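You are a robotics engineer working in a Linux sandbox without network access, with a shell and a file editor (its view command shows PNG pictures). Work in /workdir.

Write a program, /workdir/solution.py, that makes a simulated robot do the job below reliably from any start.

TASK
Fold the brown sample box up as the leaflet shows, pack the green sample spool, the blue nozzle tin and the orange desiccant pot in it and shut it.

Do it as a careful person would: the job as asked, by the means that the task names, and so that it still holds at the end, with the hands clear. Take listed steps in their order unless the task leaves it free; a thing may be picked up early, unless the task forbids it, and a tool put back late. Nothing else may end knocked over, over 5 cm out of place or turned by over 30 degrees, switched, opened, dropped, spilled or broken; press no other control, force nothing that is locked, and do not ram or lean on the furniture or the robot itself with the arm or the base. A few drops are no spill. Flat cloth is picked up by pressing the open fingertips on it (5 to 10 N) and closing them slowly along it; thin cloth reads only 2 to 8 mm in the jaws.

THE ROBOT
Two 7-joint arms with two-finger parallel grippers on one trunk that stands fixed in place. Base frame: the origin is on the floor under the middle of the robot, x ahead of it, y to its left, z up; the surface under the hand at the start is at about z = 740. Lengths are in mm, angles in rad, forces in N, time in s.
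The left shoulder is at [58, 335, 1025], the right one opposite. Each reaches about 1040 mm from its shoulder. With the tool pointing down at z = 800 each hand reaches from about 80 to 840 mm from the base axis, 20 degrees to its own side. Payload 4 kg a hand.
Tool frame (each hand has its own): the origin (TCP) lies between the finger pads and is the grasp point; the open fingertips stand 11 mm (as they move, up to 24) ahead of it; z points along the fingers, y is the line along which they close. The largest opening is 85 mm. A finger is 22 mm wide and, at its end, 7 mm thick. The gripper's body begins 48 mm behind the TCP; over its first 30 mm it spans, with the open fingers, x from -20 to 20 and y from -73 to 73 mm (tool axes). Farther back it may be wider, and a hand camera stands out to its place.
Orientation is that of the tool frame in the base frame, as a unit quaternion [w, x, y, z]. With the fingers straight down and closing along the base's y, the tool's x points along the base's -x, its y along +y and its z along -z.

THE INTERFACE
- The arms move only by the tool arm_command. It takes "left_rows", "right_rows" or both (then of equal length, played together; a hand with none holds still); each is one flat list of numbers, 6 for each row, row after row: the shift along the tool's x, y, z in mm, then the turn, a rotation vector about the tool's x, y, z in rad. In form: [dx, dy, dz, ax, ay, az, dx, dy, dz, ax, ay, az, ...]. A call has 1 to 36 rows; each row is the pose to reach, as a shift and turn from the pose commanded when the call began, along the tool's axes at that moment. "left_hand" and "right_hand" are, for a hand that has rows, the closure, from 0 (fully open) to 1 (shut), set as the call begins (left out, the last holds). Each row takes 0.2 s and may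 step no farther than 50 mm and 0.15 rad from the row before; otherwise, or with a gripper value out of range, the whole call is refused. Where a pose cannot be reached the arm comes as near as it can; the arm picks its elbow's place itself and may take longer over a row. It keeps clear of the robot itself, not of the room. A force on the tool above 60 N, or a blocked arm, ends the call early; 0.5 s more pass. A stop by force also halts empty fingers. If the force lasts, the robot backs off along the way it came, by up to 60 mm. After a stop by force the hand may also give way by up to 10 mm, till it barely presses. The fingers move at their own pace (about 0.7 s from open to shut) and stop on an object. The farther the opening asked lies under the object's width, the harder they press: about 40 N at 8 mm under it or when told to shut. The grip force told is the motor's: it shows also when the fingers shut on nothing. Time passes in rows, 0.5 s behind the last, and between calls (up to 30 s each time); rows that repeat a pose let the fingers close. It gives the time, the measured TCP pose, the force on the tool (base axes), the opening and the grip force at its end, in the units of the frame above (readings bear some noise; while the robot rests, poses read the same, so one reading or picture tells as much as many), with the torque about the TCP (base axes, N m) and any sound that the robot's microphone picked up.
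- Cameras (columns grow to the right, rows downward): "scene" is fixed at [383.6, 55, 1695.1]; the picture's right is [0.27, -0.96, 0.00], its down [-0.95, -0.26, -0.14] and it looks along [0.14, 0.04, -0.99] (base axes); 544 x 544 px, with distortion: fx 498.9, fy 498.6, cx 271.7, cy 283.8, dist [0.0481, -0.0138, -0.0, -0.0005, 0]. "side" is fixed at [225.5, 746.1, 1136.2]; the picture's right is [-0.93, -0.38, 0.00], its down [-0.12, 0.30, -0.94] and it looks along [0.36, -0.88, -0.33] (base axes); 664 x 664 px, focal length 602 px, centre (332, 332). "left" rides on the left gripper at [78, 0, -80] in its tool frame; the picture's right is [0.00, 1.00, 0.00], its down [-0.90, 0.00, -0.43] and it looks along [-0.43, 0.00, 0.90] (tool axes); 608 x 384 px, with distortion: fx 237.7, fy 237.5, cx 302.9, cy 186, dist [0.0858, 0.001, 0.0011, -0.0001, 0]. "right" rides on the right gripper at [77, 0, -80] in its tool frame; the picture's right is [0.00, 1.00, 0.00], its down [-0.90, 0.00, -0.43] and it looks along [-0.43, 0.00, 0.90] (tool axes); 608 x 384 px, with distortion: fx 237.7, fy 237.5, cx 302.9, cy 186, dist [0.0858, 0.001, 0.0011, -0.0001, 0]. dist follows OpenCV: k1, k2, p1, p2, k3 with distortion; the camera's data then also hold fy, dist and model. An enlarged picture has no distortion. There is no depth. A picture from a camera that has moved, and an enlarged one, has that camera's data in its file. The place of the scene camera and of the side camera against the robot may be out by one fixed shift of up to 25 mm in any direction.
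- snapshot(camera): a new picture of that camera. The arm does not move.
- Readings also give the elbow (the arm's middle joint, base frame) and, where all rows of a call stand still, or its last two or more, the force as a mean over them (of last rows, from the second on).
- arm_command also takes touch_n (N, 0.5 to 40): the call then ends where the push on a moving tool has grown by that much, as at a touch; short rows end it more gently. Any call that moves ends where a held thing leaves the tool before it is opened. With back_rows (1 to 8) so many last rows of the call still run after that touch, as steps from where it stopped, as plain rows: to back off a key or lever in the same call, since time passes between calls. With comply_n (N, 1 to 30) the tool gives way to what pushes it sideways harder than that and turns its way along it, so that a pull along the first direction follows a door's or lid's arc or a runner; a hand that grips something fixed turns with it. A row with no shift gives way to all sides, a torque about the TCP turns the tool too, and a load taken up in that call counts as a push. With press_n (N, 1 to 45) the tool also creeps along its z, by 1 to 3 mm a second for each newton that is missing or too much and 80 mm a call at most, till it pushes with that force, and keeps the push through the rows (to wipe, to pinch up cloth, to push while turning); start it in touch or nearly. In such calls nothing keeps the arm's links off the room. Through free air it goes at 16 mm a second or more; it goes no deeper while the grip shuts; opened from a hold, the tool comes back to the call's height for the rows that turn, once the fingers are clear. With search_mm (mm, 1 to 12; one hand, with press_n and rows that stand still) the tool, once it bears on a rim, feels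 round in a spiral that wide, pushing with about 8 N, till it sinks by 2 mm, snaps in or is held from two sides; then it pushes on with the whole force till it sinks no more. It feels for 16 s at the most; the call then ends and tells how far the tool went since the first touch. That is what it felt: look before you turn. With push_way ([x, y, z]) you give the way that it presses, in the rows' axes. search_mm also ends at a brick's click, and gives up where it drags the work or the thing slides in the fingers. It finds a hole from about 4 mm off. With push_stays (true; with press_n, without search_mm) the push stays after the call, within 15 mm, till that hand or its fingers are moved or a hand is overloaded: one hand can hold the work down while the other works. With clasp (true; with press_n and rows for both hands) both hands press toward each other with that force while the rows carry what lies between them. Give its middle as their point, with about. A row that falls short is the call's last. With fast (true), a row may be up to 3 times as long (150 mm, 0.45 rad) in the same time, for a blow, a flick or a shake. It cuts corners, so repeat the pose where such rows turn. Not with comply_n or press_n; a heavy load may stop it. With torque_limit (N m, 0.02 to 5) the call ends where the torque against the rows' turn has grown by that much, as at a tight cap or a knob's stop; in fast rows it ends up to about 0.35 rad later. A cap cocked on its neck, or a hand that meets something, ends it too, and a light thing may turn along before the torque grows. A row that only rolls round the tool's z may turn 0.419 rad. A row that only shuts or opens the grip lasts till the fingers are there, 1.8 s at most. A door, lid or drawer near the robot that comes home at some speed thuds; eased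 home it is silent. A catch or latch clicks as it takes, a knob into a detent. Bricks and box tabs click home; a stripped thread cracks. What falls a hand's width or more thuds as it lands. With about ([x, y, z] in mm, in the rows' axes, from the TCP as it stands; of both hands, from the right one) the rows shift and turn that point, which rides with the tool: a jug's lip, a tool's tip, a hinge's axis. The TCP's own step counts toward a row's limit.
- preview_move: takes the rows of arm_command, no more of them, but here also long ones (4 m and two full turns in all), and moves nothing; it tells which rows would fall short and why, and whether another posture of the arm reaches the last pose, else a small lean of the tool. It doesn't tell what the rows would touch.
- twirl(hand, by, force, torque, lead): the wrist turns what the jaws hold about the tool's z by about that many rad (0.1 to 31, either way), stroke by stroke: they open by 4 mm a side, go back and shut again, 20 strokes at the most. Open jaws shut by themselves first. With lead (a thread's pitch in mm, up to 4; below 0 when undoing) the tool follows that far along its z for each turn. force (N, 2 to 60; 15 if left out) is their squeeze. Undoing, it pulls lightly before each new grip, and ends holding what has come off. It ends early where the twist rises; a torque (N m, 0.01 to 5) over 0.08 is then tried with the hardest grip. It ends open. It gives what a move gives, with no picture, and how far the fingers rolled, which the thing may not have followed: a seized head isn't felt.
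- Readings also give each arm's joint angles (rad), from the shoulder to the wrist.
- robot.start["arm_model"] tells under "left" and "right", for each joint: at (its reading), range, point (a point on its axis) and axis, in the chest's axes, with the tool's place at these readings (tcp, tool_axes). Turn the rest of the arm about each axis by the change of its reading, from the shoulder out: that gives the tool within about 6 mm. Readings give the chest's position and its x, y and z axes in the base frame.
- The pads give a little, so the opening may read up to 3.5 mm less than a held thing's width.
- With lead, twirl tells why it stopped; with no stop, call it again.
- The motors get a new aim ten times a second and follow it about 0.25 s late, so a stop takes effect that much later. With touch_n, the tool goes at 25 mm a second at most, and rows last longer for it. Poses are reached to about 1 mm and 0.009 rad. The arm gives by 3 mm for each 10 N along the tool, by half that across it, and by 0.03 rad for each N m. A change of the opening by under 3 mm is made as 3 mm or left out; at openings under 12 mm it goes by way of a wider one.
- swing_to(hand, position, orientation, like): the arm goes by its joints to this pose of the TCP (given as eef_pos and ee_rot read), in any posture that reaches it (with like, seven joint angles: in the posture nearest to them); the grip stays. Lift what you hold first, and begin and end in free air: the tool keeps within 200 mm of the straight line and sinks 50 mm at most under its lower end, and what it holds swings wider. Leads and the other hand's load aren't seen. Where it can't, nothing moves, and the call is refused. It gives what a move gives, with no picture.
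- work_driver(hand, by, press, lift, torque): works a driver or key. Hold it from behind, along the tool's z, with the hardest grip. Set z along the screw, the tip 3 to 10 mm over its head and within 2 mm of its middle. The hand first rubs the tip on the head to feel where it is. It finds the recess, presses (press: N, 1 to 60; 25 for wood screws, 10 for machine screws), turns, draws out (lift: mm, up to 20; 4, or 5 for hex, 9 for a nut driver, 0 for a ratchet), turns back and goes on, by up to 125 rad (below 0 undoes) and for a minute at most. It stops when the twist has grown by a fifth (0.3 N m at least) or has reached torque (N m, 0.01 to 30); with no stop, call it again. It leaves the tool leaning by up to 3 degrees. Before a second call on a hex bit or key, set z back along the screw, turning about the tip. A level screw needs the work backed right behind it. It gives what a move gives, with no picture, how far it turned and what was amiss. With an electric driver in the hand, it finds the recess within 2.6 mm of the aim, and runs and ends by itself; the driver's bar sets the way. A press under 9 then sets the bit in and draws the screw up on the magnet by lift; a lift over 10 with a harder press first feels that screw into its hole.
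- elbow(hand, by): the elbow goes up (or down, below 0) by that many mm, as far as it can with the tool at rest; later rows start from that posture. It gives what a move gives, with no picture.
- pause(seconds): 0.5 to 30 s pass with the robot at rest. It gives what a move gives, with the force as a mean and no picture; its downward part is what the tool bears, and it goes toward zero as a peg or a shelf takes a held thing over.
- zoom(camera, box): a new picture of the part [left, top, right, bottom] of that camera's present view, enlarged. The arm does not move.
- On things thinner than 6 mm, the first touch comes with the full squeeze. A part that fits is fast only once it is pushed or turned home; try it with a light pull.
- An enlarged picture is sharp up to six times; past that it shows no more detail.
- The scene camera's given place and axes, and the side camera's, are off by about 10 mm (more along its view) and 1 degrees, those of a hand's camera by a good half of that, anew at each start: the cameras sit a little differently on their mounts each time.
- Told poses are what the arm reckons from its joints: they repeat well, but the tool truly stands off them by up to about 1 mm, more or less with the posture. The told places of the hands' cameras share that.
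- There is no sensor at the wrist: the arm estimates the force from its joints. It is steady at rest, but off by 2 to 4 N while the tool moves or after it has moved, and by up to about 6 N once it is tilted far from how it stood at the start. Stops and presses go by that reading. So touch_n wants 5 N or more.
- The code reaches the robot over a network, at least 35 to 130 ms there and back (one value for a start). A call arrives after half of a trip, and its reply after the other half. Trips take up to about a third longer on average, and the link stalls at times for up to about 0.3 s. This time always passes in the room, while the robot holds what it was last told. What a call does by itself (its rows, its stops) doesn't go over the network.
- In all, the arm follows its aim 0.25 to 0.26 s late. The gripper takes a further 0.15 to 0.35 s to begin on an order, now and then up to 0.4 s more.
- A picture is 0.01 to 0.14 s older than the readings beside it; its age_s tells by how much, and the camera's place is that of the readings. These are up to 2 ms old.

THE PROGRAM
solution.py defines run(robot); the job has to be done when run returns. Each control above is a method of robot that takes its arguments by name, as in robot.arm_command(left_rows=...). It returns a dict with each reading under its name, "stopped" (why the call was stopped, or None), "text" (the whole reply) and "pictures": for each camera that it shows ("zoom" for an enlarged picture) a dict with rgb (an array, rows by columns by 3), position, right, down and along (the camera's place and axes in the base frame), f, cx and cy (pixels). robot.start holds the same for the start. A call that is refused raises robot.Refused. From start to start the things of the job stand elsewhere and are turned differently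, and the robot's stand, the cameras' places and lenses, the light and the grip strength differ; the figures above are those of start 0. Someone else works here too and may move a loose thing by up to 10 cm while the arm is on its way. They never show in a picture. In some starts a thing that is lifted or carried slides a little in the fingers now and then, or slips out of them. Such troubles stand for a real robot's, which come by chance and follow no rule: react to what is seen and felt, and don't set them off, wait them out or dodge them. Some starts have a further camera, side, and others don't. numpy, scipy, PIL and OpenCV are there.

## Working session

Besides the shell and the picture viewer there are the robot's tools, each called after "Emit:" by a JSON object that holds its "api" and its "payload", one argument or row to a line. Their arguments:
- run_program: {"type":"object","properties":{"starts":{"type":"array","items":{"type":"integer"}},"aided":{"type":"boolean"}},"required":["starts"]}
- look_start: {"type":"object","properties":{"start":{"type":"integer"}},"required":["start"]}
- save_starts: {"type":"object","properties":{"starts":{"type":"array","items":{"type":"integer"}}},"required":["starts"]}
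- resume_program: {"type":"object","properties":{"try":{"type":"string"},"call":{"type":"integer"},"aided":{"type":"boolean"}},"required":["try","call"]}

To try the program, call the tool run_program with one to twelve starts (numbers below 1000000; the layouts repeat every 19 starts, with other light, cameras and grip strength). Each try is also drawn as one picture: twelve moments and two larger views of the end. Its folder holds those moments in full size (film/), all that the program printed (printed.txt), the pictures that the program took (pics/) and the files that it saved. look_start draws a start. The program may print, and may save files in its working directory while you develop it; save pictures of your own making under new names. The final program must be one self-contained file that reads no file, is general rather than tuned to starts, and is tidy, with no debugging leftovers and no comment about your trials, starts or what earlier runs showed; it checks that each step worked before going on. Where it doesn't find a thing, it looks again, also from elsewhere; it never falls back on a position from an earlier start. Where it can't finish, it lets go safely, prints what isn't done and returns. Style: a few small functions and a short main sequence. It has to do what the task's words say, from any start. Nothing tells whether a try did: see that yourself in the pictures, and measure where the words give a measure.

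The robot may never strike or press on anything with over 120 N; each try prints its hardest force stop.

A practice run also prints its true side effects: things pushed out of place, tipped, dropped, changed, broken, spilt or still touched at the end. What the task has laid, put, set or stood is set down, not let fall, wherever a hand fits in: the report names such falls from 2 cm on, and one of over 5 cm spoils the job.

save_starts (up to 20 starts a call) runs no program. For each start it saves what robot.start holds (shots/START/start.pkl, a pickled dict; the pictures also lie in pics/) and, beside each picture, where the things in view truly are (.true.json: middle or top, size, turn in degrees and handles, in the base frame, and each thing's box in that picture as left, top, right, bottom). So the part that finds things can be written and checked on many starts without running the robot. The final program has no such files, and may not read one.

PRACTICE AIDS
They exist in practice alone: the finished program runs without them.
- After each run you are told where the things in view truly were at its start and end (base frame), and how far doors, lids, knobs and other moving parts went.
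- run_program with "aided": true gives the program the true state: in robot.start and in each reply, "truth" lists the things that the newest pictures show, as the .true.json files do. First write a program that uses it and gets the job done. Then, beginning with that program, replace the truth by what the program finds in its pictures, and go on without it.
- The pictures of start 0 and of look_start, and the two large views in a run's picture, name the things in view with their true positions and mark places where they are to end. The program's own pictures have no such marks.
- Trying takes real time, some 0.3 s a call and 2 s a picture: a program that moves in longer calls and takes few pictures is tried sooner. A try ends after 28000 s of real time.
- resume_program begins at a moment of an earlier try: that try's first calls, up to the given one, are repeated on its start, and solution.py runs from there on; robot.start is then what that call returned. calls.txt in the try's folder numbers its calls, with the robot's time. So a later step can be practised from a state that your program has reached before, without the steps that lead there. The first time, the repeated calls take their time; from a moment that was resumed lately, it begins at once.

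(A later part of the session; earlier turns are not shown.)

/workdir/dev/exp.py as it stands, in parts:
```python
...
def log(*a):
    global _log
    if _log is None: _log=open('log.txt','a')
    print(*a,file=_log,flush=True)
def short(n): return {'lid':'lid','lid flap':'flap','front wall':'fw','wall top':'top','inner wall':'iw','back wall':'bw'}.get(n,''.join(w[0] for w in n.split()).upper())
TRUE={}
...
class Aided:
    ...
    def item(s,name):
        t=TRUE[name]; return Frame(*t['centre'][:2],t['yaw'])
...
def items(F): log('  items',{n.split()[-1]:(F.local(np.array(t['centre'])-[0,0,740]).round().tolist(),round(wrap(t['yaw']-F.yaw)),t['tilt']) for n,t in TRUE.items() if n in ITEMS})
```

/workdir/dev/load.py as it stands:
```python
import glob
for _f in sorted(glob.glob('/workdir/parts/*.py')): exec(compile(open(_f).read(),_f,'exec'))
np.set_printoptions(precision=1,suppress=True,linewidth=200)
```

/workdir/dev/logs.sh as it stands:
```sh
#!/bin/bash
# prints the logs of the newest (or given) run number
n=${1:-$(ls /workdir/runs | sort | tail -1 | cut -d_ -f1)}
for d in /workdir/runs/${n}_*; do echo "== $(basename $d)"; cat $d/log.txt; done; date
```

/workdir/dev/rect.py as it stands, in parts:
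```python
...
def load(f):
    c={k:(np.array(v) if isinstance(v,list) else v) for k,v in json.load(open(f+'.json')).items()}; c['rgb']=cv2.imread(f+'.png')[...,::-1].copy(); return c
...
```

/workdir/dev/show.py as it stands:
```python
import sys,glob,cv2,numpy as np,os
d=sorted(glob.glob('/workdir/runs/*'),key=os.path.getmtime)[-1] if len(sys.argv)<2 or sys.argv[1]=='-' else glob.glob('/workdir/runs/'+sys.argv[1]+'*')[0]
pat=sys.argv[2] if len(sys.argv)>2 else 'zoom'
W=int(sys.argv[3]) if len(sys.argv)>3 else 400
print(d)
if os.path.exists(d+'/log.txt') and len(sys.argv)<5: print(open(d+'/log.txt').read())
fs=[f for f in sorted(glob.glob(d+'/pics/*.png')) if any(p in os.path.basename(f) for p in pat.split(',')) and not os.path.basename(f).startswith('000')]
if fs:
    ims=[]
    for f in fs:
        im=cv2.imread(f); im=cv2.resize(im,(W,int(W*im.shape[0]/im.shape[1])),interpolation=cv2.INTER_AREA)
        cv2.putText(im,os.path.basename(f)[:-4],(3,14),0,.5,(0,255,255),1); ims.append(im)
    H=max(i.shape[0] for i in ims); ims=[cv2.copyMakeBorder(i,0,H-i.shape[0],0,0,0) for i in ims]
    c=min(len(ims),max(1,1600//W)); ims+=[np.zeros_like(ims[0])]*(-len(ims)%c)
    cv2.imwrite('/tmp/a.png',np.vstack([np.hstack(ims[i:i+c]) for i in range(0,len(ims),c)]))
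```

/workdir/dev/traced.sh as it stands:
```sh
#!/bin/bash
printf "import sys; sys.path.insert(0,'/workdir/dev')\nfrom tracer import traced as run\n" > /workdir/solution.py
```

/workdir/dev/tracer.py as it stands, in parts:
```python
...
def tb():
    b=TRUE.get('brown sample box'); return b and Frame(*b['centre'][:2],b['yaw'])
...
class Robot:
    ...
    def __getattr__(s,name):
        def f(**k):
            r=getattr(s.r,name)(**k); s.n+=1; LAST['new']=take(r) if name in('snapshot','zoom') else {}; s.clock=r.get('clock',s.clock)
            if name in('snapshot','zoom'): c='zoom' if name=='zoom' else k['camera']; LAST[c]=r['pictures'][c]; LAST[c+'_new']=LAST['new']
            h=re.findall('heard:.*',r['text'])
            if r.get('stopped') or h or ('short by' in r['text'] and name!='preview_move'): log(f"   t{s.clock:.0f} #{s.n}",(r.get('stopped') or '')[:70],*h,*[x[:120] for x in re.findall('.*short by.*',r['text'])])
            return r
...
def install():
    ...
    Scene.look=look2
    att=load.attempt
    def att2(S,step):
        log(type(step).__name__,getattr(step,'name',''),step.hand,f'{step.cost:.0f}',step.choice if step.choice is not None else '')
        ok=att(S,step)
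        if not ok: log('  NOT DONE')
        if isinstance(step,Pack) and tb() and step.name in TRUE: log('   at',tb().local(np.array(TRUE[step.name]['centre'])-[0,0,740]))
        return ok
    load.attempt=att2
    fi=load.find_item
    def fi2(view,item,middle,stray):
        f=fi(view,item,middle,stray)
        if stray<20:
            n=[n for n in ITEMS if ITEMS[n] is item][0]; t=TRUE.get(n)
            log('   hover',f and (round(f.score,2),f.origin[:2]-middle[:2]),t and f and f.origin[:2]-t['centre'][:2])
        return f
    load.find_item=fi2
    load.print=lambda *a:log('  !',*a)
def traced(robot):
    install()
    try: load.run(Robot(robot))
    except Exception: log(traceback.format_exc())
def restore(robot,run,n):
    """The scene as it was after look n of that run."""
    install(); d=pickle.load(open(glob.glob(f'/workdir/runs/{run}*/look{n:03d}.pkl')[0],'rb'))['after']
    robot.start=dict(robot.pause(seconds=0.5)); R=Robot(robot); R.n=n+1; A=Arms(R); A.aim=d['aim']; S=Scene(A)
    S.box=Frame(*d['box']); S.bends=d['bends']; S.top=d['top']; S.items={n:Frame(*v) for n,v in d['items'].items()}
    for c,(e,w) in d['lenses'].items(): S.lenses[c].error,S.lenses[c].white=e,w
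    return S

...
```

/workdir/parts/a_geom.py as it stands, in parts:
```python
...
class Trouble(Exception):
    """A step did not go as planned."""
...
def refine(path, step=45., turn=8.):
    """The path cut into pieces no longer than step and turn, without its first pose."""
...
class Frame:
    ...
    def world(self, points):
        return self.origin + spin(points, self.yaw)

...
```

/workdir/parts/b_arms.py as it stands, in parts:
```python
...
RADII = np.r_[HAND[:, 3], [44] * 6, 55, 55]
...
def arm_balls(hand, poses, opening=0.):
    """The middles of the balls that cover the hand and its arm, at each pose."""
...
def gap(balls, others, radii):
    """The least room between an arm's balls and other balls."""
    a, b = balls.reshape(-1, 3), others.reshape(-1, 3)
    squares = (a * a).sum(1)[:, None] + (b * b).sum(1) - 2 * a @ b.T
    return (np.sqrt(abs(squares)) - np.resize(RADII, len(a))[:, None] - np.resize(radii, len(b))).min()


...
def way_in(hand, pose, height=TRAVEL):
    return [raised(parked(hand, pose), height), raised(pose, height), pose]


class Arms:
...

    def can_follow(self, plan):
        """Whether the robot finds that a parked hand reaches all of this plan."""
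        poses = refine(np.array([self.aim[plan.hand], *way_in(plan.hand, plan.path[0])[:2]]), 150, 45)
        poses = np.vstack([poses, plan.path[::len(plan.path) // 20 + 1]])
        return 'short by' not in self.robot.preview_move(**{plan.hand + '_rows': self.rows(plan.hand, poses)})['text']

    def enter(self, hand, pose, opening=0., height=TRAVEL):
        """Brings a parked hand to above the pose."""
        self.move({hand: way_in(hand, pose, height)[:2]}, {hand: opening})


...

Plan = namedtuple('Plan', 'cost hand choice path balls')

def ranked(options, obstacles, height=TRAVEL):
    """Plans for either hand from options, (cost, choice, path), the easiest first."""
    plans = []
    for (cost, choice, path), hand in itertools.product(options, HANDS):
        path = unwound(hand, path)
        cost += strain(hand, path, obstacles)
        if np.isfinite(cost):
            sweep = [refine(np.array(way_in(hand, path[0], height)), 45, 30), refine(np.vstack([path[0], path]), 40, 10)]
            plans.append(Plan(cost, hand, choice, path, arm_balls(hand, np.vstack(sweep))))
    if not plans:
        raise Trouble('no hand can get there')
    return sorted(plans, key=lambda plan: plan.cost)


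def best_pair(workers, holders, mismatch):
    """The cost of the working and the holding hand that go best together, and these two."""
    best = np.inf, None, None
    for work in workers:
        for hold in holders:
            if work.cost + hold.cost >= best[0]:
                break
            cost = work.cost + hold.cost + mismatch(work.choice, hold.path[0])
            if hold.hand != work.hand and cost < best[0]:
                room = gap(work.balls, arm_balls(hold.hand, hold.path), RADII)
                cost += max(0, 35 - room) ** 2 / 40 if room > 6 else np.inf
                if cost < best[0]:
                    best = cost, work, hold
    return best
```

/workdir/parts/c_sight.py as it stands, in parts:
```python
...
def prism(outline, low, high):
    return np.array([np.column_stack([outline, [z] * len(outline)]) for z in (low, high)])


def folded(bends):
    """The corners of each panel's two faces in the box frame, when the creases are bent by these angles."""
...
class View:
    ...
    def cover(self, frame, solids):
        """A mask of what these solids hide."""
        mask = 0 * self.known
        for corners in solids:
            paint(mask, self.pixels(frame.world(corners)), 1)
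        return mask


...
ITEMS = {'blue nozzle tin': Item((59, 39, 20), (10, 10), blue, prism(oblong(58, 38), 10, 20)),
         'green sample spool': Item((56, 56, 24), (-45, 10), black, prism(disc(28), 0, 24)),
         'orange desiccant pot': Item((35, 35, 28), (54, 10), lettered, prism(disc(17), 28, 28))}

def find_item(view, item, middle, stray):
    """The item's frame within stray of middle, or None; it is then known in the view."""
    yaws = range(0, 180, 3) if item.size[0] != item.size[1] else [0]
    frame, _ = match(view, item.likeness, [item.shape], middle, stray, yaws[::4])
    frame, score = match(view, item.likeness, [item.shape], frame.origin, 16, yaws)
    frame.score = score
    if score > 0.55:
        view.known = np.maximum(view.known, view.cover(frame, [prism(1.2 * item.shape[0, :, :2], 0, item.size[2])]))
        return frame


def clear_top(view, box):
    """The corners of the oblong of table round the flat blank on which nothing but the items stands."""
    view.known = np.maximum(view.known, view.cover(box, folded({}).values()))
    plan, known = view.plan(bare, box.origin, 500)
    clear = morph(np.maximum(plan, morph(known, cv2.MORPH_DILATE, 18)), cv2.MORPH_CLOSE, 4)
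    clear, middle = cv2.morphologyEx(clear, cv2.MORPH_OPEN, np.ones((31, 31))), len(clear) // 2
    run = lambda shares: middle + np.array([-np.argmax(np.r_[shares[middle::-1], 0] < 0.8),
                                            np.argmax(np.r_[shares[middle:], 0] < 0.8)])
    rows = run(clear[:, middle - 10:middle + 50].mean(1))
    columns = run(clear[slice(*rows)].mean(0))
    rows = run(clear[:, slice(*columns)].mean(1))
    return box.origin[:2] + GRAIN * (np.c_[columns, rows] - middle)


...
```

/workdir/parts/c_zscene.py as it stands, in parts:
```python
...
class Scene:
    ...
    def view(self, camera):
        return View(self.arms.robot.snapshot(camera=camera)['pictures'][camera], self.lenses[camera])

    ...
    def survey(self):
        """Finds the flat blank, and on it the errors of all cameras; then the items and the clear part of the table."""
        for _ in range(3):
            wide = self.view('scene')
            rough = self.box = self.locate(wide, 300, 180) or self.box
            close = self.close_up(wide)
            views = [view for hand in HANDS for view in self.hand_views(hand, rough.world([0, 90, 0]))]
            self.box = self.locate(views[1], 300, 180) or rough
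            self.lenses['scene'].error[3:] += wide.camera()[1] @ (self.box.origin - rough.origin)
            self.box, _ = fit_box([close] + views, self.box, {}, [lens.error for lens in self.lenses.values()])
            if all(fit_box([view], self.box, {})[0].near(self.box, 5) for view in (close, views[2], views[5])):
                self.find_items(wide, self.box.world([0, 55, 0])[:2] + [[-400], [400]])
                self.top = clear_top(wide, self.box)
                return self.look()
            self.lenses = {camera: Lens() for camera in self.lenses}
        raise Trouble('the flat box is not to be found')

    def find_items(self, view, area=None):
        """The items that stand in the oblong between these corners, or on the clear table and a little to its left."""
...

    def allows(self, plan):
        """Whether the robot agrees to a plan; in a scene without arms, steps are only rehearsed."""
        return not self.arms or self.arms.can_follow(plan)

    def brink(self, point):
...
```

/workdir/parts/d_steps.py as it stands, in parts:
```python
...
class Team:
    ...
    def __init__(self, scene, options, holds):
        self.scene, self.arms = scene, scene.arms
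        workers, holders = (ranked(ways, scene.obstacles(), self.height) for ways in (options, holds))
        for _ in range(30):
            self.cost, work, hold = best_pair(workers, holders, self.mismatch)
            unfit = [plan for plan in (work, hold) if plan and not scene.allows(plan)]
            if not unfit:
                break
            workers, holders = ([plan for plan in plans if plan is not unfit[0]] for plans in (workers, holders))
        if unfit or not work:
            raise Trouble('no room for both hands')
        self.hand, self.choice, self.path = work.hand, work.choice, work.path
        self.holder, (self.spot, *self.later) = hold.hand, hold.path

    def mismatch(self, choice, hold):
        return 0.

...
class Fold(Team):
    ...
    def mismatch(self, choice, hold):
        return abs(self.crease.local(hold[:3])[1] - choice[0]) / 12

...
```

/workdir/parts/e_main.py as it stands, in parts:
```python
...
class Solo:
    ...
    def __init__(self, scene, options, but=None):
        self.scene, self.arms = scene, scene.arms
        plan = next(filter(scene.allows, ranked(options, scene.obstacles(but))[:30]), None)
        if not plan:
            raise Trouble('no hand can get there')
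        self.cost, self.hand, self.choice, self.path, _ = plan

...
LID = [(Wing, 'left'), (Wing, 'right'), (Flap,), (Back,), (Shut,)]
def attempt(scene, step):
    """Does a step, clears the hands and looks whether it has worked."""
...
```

```bash
cd /workdir && python3 - <<'E'
p='parts/c_sight.py'; s=open(p).read()
s=s.replace('''def find_item(view''','''def bulk(item):
    return [prism(1.2 * item.shape[0, :, :2], 0, item.size[2])]


def find_item(view''')
s=s.replace("view.cover(frame, [prism(1.2 * item.shape[0, :, :2], 0, item.size[2])]))","view.cover(frame, bulk(item)))")
s=s.replace("def clear_top(view, box):","def clear_top(view, box, items):")
s=s.replace("    view.known = np.maximum(view.known, view.cover(box, folded({}).values()))\n","""    view.known = np.max([view.cover(box, folded({}).values())]
                        + [view.cover(frame, bulk(ITEMS[name])) for name, frame in items.items()], 0)
""")
open(p,'w').write(s)
p='parts/c_zscene.py'; s=open(p).read()
s=s.replace('''                self.find_items(wide, self.box.world([0, 55, 0])[:2] + [[-400], [400]])
                self.top = clear_top(wide, self.box)
''','''                items = self.find_items(wide, self.box.world([0, 55, 0])[:2] + [[-400], [400]])
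                self.top = clear_top(wide, self.box, items)
''')
s=s.replace('''    def allows(self, plan):
        """Whether the robot agrees to a plan; in a scene without arms, steps are only rehearsed."""
        return not self.arms or self.arms.can_follow(plan)
''','''    def allows(self, *plans):
        """Whether the robot agrees to these plans; in a scene without arms, steps are only rehearsed."""
        return not self.arms or self.arms.can_follow(*plans)
''')
open(p,'w').write(s)
p='parts/b_arms.py'; s=open(p).read()
a=s.index('    def can_follow('); b=s.index('    def enter(')
s=s[:a]+'''    def can_follow(self, *plans):
        """Whether the robot finds that parked hands, coming in one after the other, reach all of their plans."""
        ways = [refine(np.array([self.aim[plan.hand], *way_in(plan.hand, plan.path[0], plan.height)]), 400, 60) for plan in plans]
        count, rows = sum(map(len, ways)), {}
        for index, (plan, way) in enumerate(zip(plans, ways)):
            way = np.vstack([self.aim[plan.hand]] * sum(map(len, ways[:index])) + [way] + [way[-1]] * 36)[:count]
            steps = np.linspace(0, len(plan.path) - 1, min(36 - count, 16)).round().astype(int) * (plan is plans[-1])
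            rows[plan.hand + '_rows'] = self.rows(plan.hand, np.vstack([way, plan.path[steps]]))
        return 'short by' not in self.robot.preview_move(**rows)['text']

'''+s[b:]
s=s.replace("Plan = namedtuple('Plan', 'cost hand choice path balls')","Plan = namedtuple('Plan', 'cost hand choice path height balls')")
s=s.replace("plans.append(Plan(cost, hand, choice, path, arm_balls(hand, np.vstack(sweep))))","plans.append(Plan(cost, hand, choice, path, height, arm_balls(hand, np.vstack(sweep))))")
a=s.index('def best_pair(')
s=s[:a]+'''def best_pair(workers, holders, mismatch, least):
    """The working and holding hand that go best together with more than the least room: cost, room and both plans."""
    best = np.inf, 0, None, None
    for work in workers:
        for hold in holders:
            if work.cost + hold.cost >= best[0]:
                break
            cost = work.cost + hold.cost + mismatch(work.choice, hold.path[0])
            if hold.hand != work.hand and cost < best[0]:
                room = gap(work.balls, arm_balls(hold.hand, hold.path), RADII)
                cost += max(0, 35 - room) ** 2 / 40 if room > least else np.inf
                if cost < best[0]:
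                    best = cost, room, work, hold
    return best
'''
open(p,'w').write(s)
p='parts/d_steps.py'; s=open(p).read()
a=s.index("        for _ in range(30):\n            self.cost, work"); b=s.index("        self.hand, self.choice, self.path = work.hand")
s=s[:a]+'''        least = 6
        while True:
            self.cost, room, work, hold = best_pair(workers, holders, self.mismatch, least)
            if not work:
                raise Trouble('no room for both hands')
            if scene.allows(hold, work):
                break
            unfit = next((plan for plan in (work, hold) if not scene.allows(plan)), None)
            workers, holders = ([plan for plan in plans if plan is not unfit] for plans in (workers, holders))
            least = least if unfit else room + 5
'''+s[b:]
open(p,'w').write(s)
p='parts/e_main.py'; s=open(p).read()
s=s.replace("self.cost, self.hand, self.choice, self.path, _ = plan","self.cost, self.hand, self.choice, self.path = plan[:4]")
open(p,'w').write(s)
p='dev/tracer.py'; s=open(p).read()
s=s.replace("            h=re.findall('heard:.*',r['text'])\n","            if name=='preview_move' and 'short by' in r['text']: log('   preview',len(k),LAST.get('room'),re.findall('.*short by.*',r['text'])[0][:150])\n            h=re.findall('heard:.*',r['text'])\n")
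s=s.replace("    load.find_item=fi2\n","""    load.find_item=fi2
    bp=load.best_pair
    def bp2(*a):
        r=bp(*a); LAST['room']=r[2] and (round(r[1]),r[2].hand,r[2].path[0].round(),r[3].path[0].round()); return r
    load.best_pair=bp2
""")
s=s.replace("step.choice if step.choice is not None else '')","step.choice if step.choice is not None else '',*(['room',LAST['room'][0]] if isinstance(step,Team) else []))")
open(p,'w').write(s)
E
cat > solution.py <<'E'
import sys; sys.path.insert(0,'/workdir/dev')
from tracer import *
def run(robot):
    S=restore(robot,'083_start1',218)
    try:
        for kind,*d in LID:
            for _ in range(2):
                if load.attempt(S,kind(S,*d)): break
    except Exception: log(traceback.format_exc())
E
```

```text
(no output)
```

Emit:
{"api": "resume_program", "payload": {
  "try": "083_start1",
  "call": 218,
  "aided": true
}}

```text
start 1: the program ran to its end; ended at 617 s after 101 calls; force stops 0; side effects: none; picture: runs/084_start1/film.png
truly, at the start (base frame, mm): brown sample box middle [498.0, 44.0, 741.0], turned -94.0 degrees; green sample spool middle [534.0, 223.0, 752.0], turned 136.0 degrees; brown sample box inside top [499.0, 44.0, 743.0], turned -94.0 degrees; blue nozzle tin middle [514.0, -198.0, 750.0], turned -149.0 degrees; orange desiccant pot middle [360.0, -187.0, 754.0], turned -66.0 degrees; brown sample box left side middle [506.0, 156.0, 741.0], turned to 0.0 degrees (shut 90.0, open 0.0); brown sample box left back ear middle [595.0, 149.0, 741.0], turned to 0.0 degrees (shut 90.0, open 0.0); brown sample box left front ear middle [415.0, 163.0, 741.0], turned to -0.0 degrees (shut 90.0, open 0.0); brown sample box right side middle [489.0, -68.0,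 741.0], turned to 0.0 degrees (shut 90.0, open 0.0); brown sample box right back ear middle [578.0, -74.0, 741.0], turned to 0.0 degrees (shut 90.0, open 0.0); brown sample box right front ear middle [398.0, -60.0, 741.0], turned to -0.0 degrees (shut 90.0, open 0.0); brown sample box front wall middle [408.0, 51.0, 741.0], turned to -0.0 degrees (shut 90.0, open 0.0); brown sample box back wall middle [587.0, 37.0, 741.0], turned to -0.0 degrees (shut 90.0, open 0.0); brown sample box left lid wing middle [682.0, 132.0, 741.0], turned to 0.0 degrees (shut 90.0, open 0.0); brown sample box wall top middle [384.0, 53.0, 741.0], turned to -0.0 degrees (shut 90.0, open 0.0); brown sample box inner wall middle [361.0, 55.0, 741.0], turned to 0.0 degrees (shut 90.0, open 0.0)
truly, at the end (base frame, mm): brown sample box middle [495.0, -43.0, 741.0], turned 1.0 degrees; green sample spool middle [449.0, -32.0, 755.0], turned -134.0 degrees; brown sample box inside top [495.0, -41.0, 743.0], turned 1.0 degrees; blue nozzle tin middle [504.0, -30.0, 753.0], turned -90.0 degrees; orange desiccant pot middle [548.0, -33.0, 757.0], turned 25.0 degrees; yellow cloth middle [563.0, 529.0, 758.0], its own corners [[491.0, 599.0, 743.0], [561.0, 522.0, 743.0], [688.0, 484.0, 743.0], [494.0, 516.0, 743.0]], 25% lying open; brown sample box left front ear middle [430.0, -110.0, 762.0], turned to 89.5 degrees (shut 90.0, open 0.0); brown sample box wall top middle [496.0, -109.0, 782.0], turned to 91.3 degrees (shut 90.0, open 0.0); planet carrier middle [619.0, -546.0, 758.0], turned -81.0 degrees; brown sample box front wall middle [496.0, -112.0, 762.0], turned to 89.3 degrees (shut 90.0, open 0.0); brown sample box inner wall middle [496.0, -105.0, 762.0], turned to 87.8 degrees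 (shut 90.0, open 0.0); brown sample box lid flap middle [496.0, -100.0, 760.0], turned to 83.6 degrees (shut 90.0, open 0.0); ring gear middle [579.0, -672.0, 754.0], turned -108.0 degrees; brown sample box left side middle [403.0, -44.0, 762.0], turned to 89.8 degrees (shut 90.0, open 0.0); brown sample box right front ear middle [561.0, -107.0, 762.0], turned to 89.5 degrees (shut 90.0, open 0.0); brown sample box left lid wing middle [408.0, -39.0, 764.0], turned to 90.4 degrees (shut 90.0, open 0.0)
truly, parts that move: brown sample box left side turns from 90 (shut) to 0 (open) degrees: 0 at the start, 0 to 150 on the way, 89.8 at the end; brown sample box left back ear turns from 90 (shut) to 0 (open) degrees: 0 at the start, -42.4 to 144 on the way, 89.3 at the end; brown sample box left front ear turns from 90 (shut) to 0 (open) degrees: -0 at the start, -42.4 to 146 on the way, 89.5 at the end; brown sample box right side turns from 90 (shut) to 0 (open) degrees: 0 at the start, 0 to 155.5 on the way, 90.6 at the end; brown sample box right back ear turns from 90 (shut) to 0 (open) degrees: 0 at the start, -62.1 to 150.5 on the way, 89.3 at the end; brown sample box right front ear turns from 90 (shut) to 0 (open) degrees: -0 at the start, -62.2 to 150.8 on the way, 89.5 at the end; brown sample box front wall turns from 90 (shut) to 0 (open) degrees: -0 at the start, -0.2 to 90.8 on the way, 89.3 at the end; brown sample box back wall turns from 90 (shut) to 0 (open) degrees: -0 at the start, -0.6 to 90.7 on the way, 87.2 at the end
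```

```bash
cd /workdir && dev/logs.sh
```

```text
== 084_start1
   preview 2 (26, 'right', array([356., 134.,   0., 180.,   0.,   0.]), array([540., 170.,   2., -90.,   0.,   0.])) right hand would fall short: row 8 (row 8: the arm would meet the other arm; short by 18.0 mm and 0.052 rad; another posture of the arm reaches the la
Wing  right 14 (12, 0, (0, 0)) room 33
  look t459 #242 box [495.6 -40.3   0.5] err [0.6 0.7 0.5] LW=102~101 LFE=90 top=92 fw=89 iw=87 RFE=90 RBE=88 LBE=84 RS=90 LS=90
Wing  left 10 (0, 0, (0, 0)) room 30
  look t502 #262 box [494.7 -40.6   0.8] err [ 0.7  1.3 -0.2] RW=102~101
Flap  left 11 (0, 0, (0, 0)) room 28
  look t543 #282 box [493.9 -42.2   0.8] err [ 0.9  0.8 -0.2] F=58~59
   preview 2 (33, 'left', array([406., 129.,  18., -89.,  -1.,  42.]), array([586., -69.,  24.,  91.,   0., -20.])) left hand would fall short: row 9, 10, 11, 12, 13, 14, 15, 16, 17, 18, 19, 20, 21, 22, 23, 24, 25, 26 (row 9: joint 6, 7 at its end (1 is at the shoul
   preview 1 (33, 'left', array([406., 129.,  18., -89.,  -1.,  42.]), array([586., -69.,  24.,  91.,   0., -20.])) left hand would fall short: row 5, 6, 7, 8, 9, 10, 11, 12, 13, 14, 15, 16, 17, 18, 19, 20, 21, 22 (row 5: joint 6, 7 at its end (1 is at the shoulder)
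Back  left 29 (85.5, 0) room 33
  look t584 #303 box [495.1 -41.8   0.9] err [ 0.1  2.2 -0.1] LW=90 bw=-0~40
Shut  left 35 (0, 0, (0, 10)) room 20
  look t617 #319 box [495.2 -40.5   1. ] err [ 0.2  2.5 -0. ] F=84~89 lid=0~92 bw=40~87 NO  tin NO pool NO  pot
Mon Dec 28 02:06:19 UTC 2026
```

View /workdir/runs/084_start1/film.png

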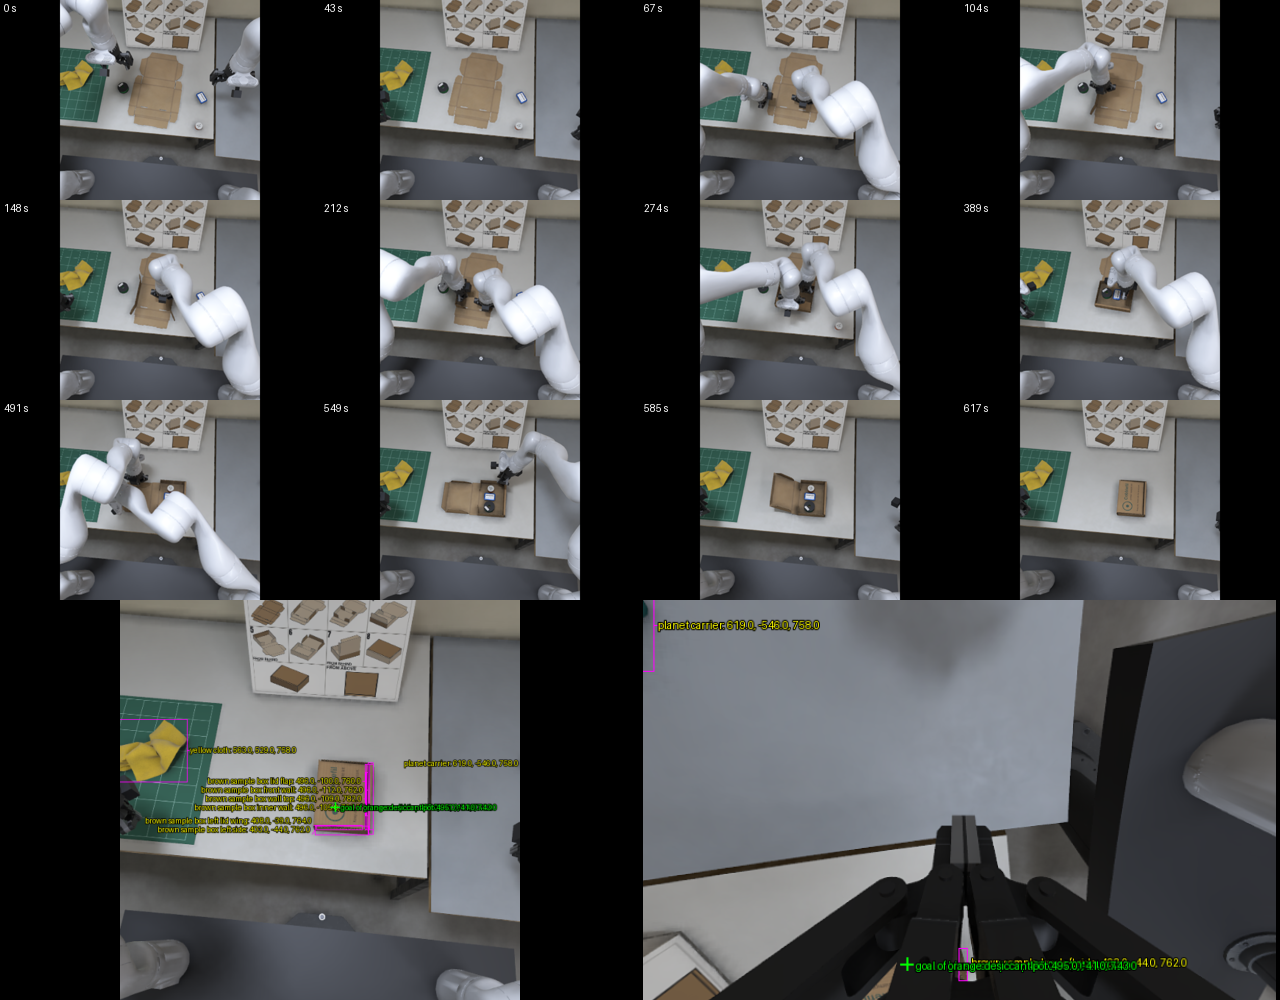

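```bash
cd /workdir && python3 dev/show.py - zoom 530 q; dev/traced.sh
```

```text
/workdir/runs/084_start1
```

View /tmp/a.png

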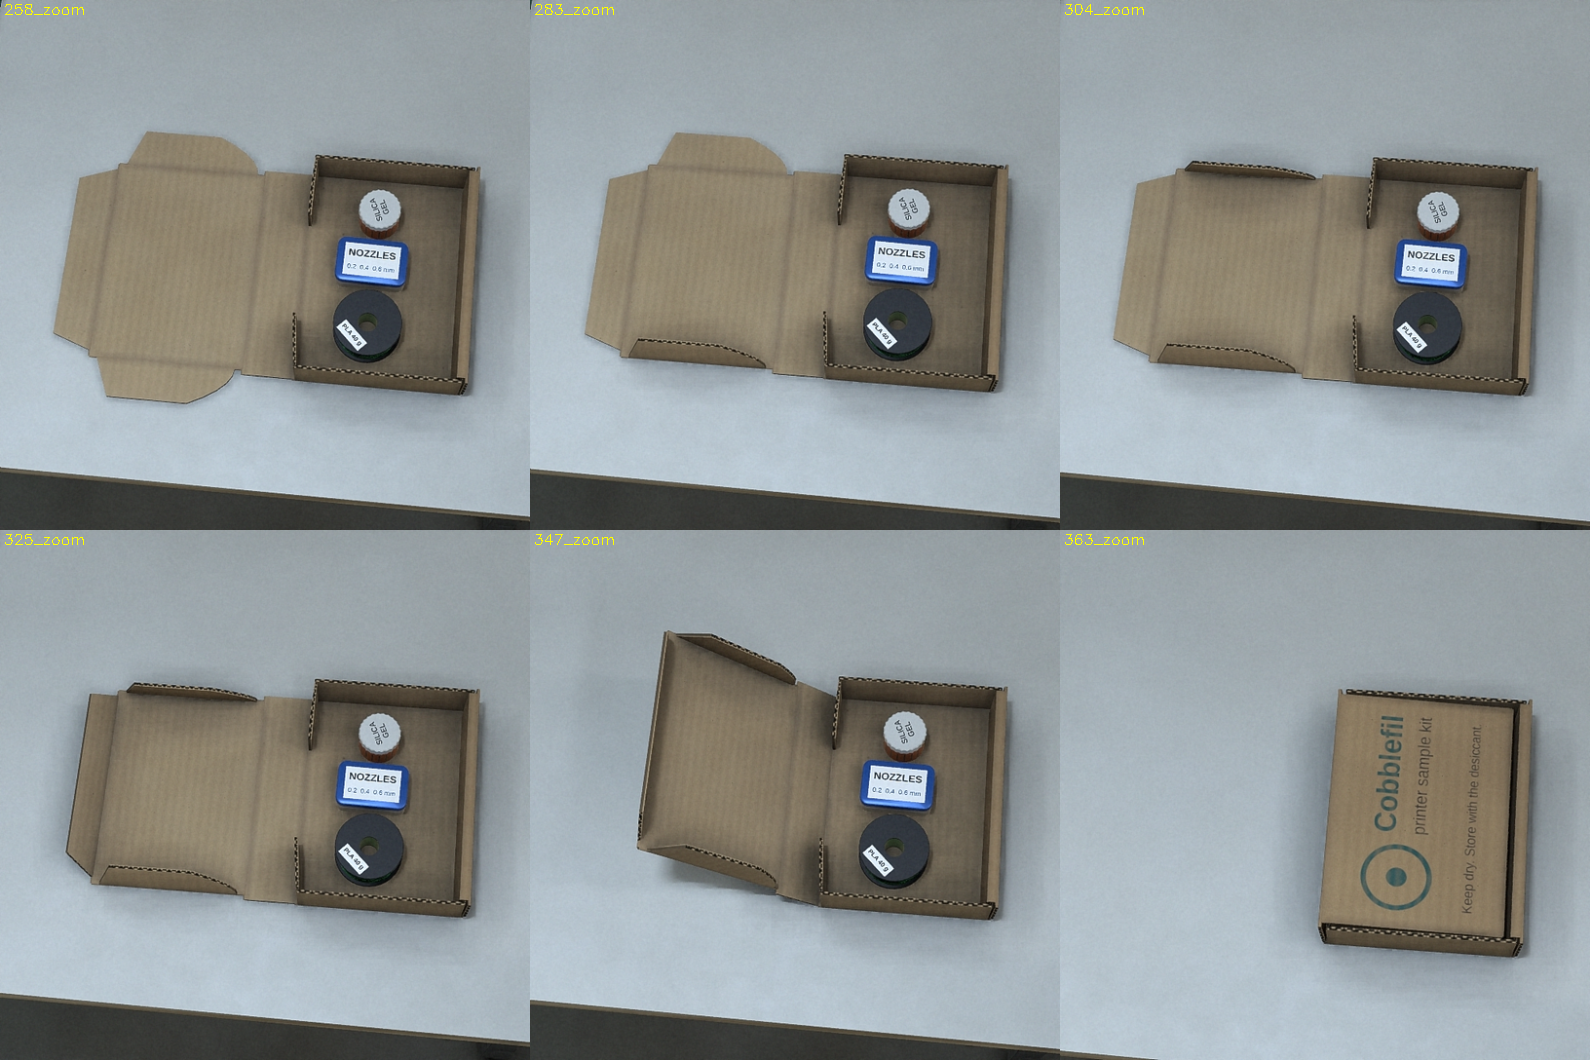

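```bash
cd /workdir && python3 - <<'E'
p='dev/tracer.py'; s=open(p).read()
s=s.replace("    load.attempt=att2\n","    load.attempt=att2\n",1)
s=s.replace("        return ok\n","        if isinstance(step,Shut) and tb(): log('   END',{short(n):(round(t['now']),round(t['centre'][2]-740)) for n,t in TRUE.items() if 'now' in t and short(n) in ('flap','top','iw','LLW','RLW')})\n        return ok\n",1)
open(p,'w').write(s)
E
cat > dev/brief.sh <<'E'
#!/bin/bash
# only what is out of the ordinary
n=${1:-$(ls /workdir/runs | sort | tail -1 | cut -d_ -f1)}
for d in /workdir/runs/${n}_*; do echo "== $(basename $d)"; awk '/^[A-Z]/{step=$0; shown=0} /NOT DONE|!|stopped|Traceback|Error|END|short by/&&!/preview/{if(!shown){print step; shown=1}; if(/NOT DONE/)print last; else print substr($0,1,190)} /look/{last=$0}' $d/log.txt; done; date
E
chmod +x dev/brief.sh
```

```text
(no output)
```

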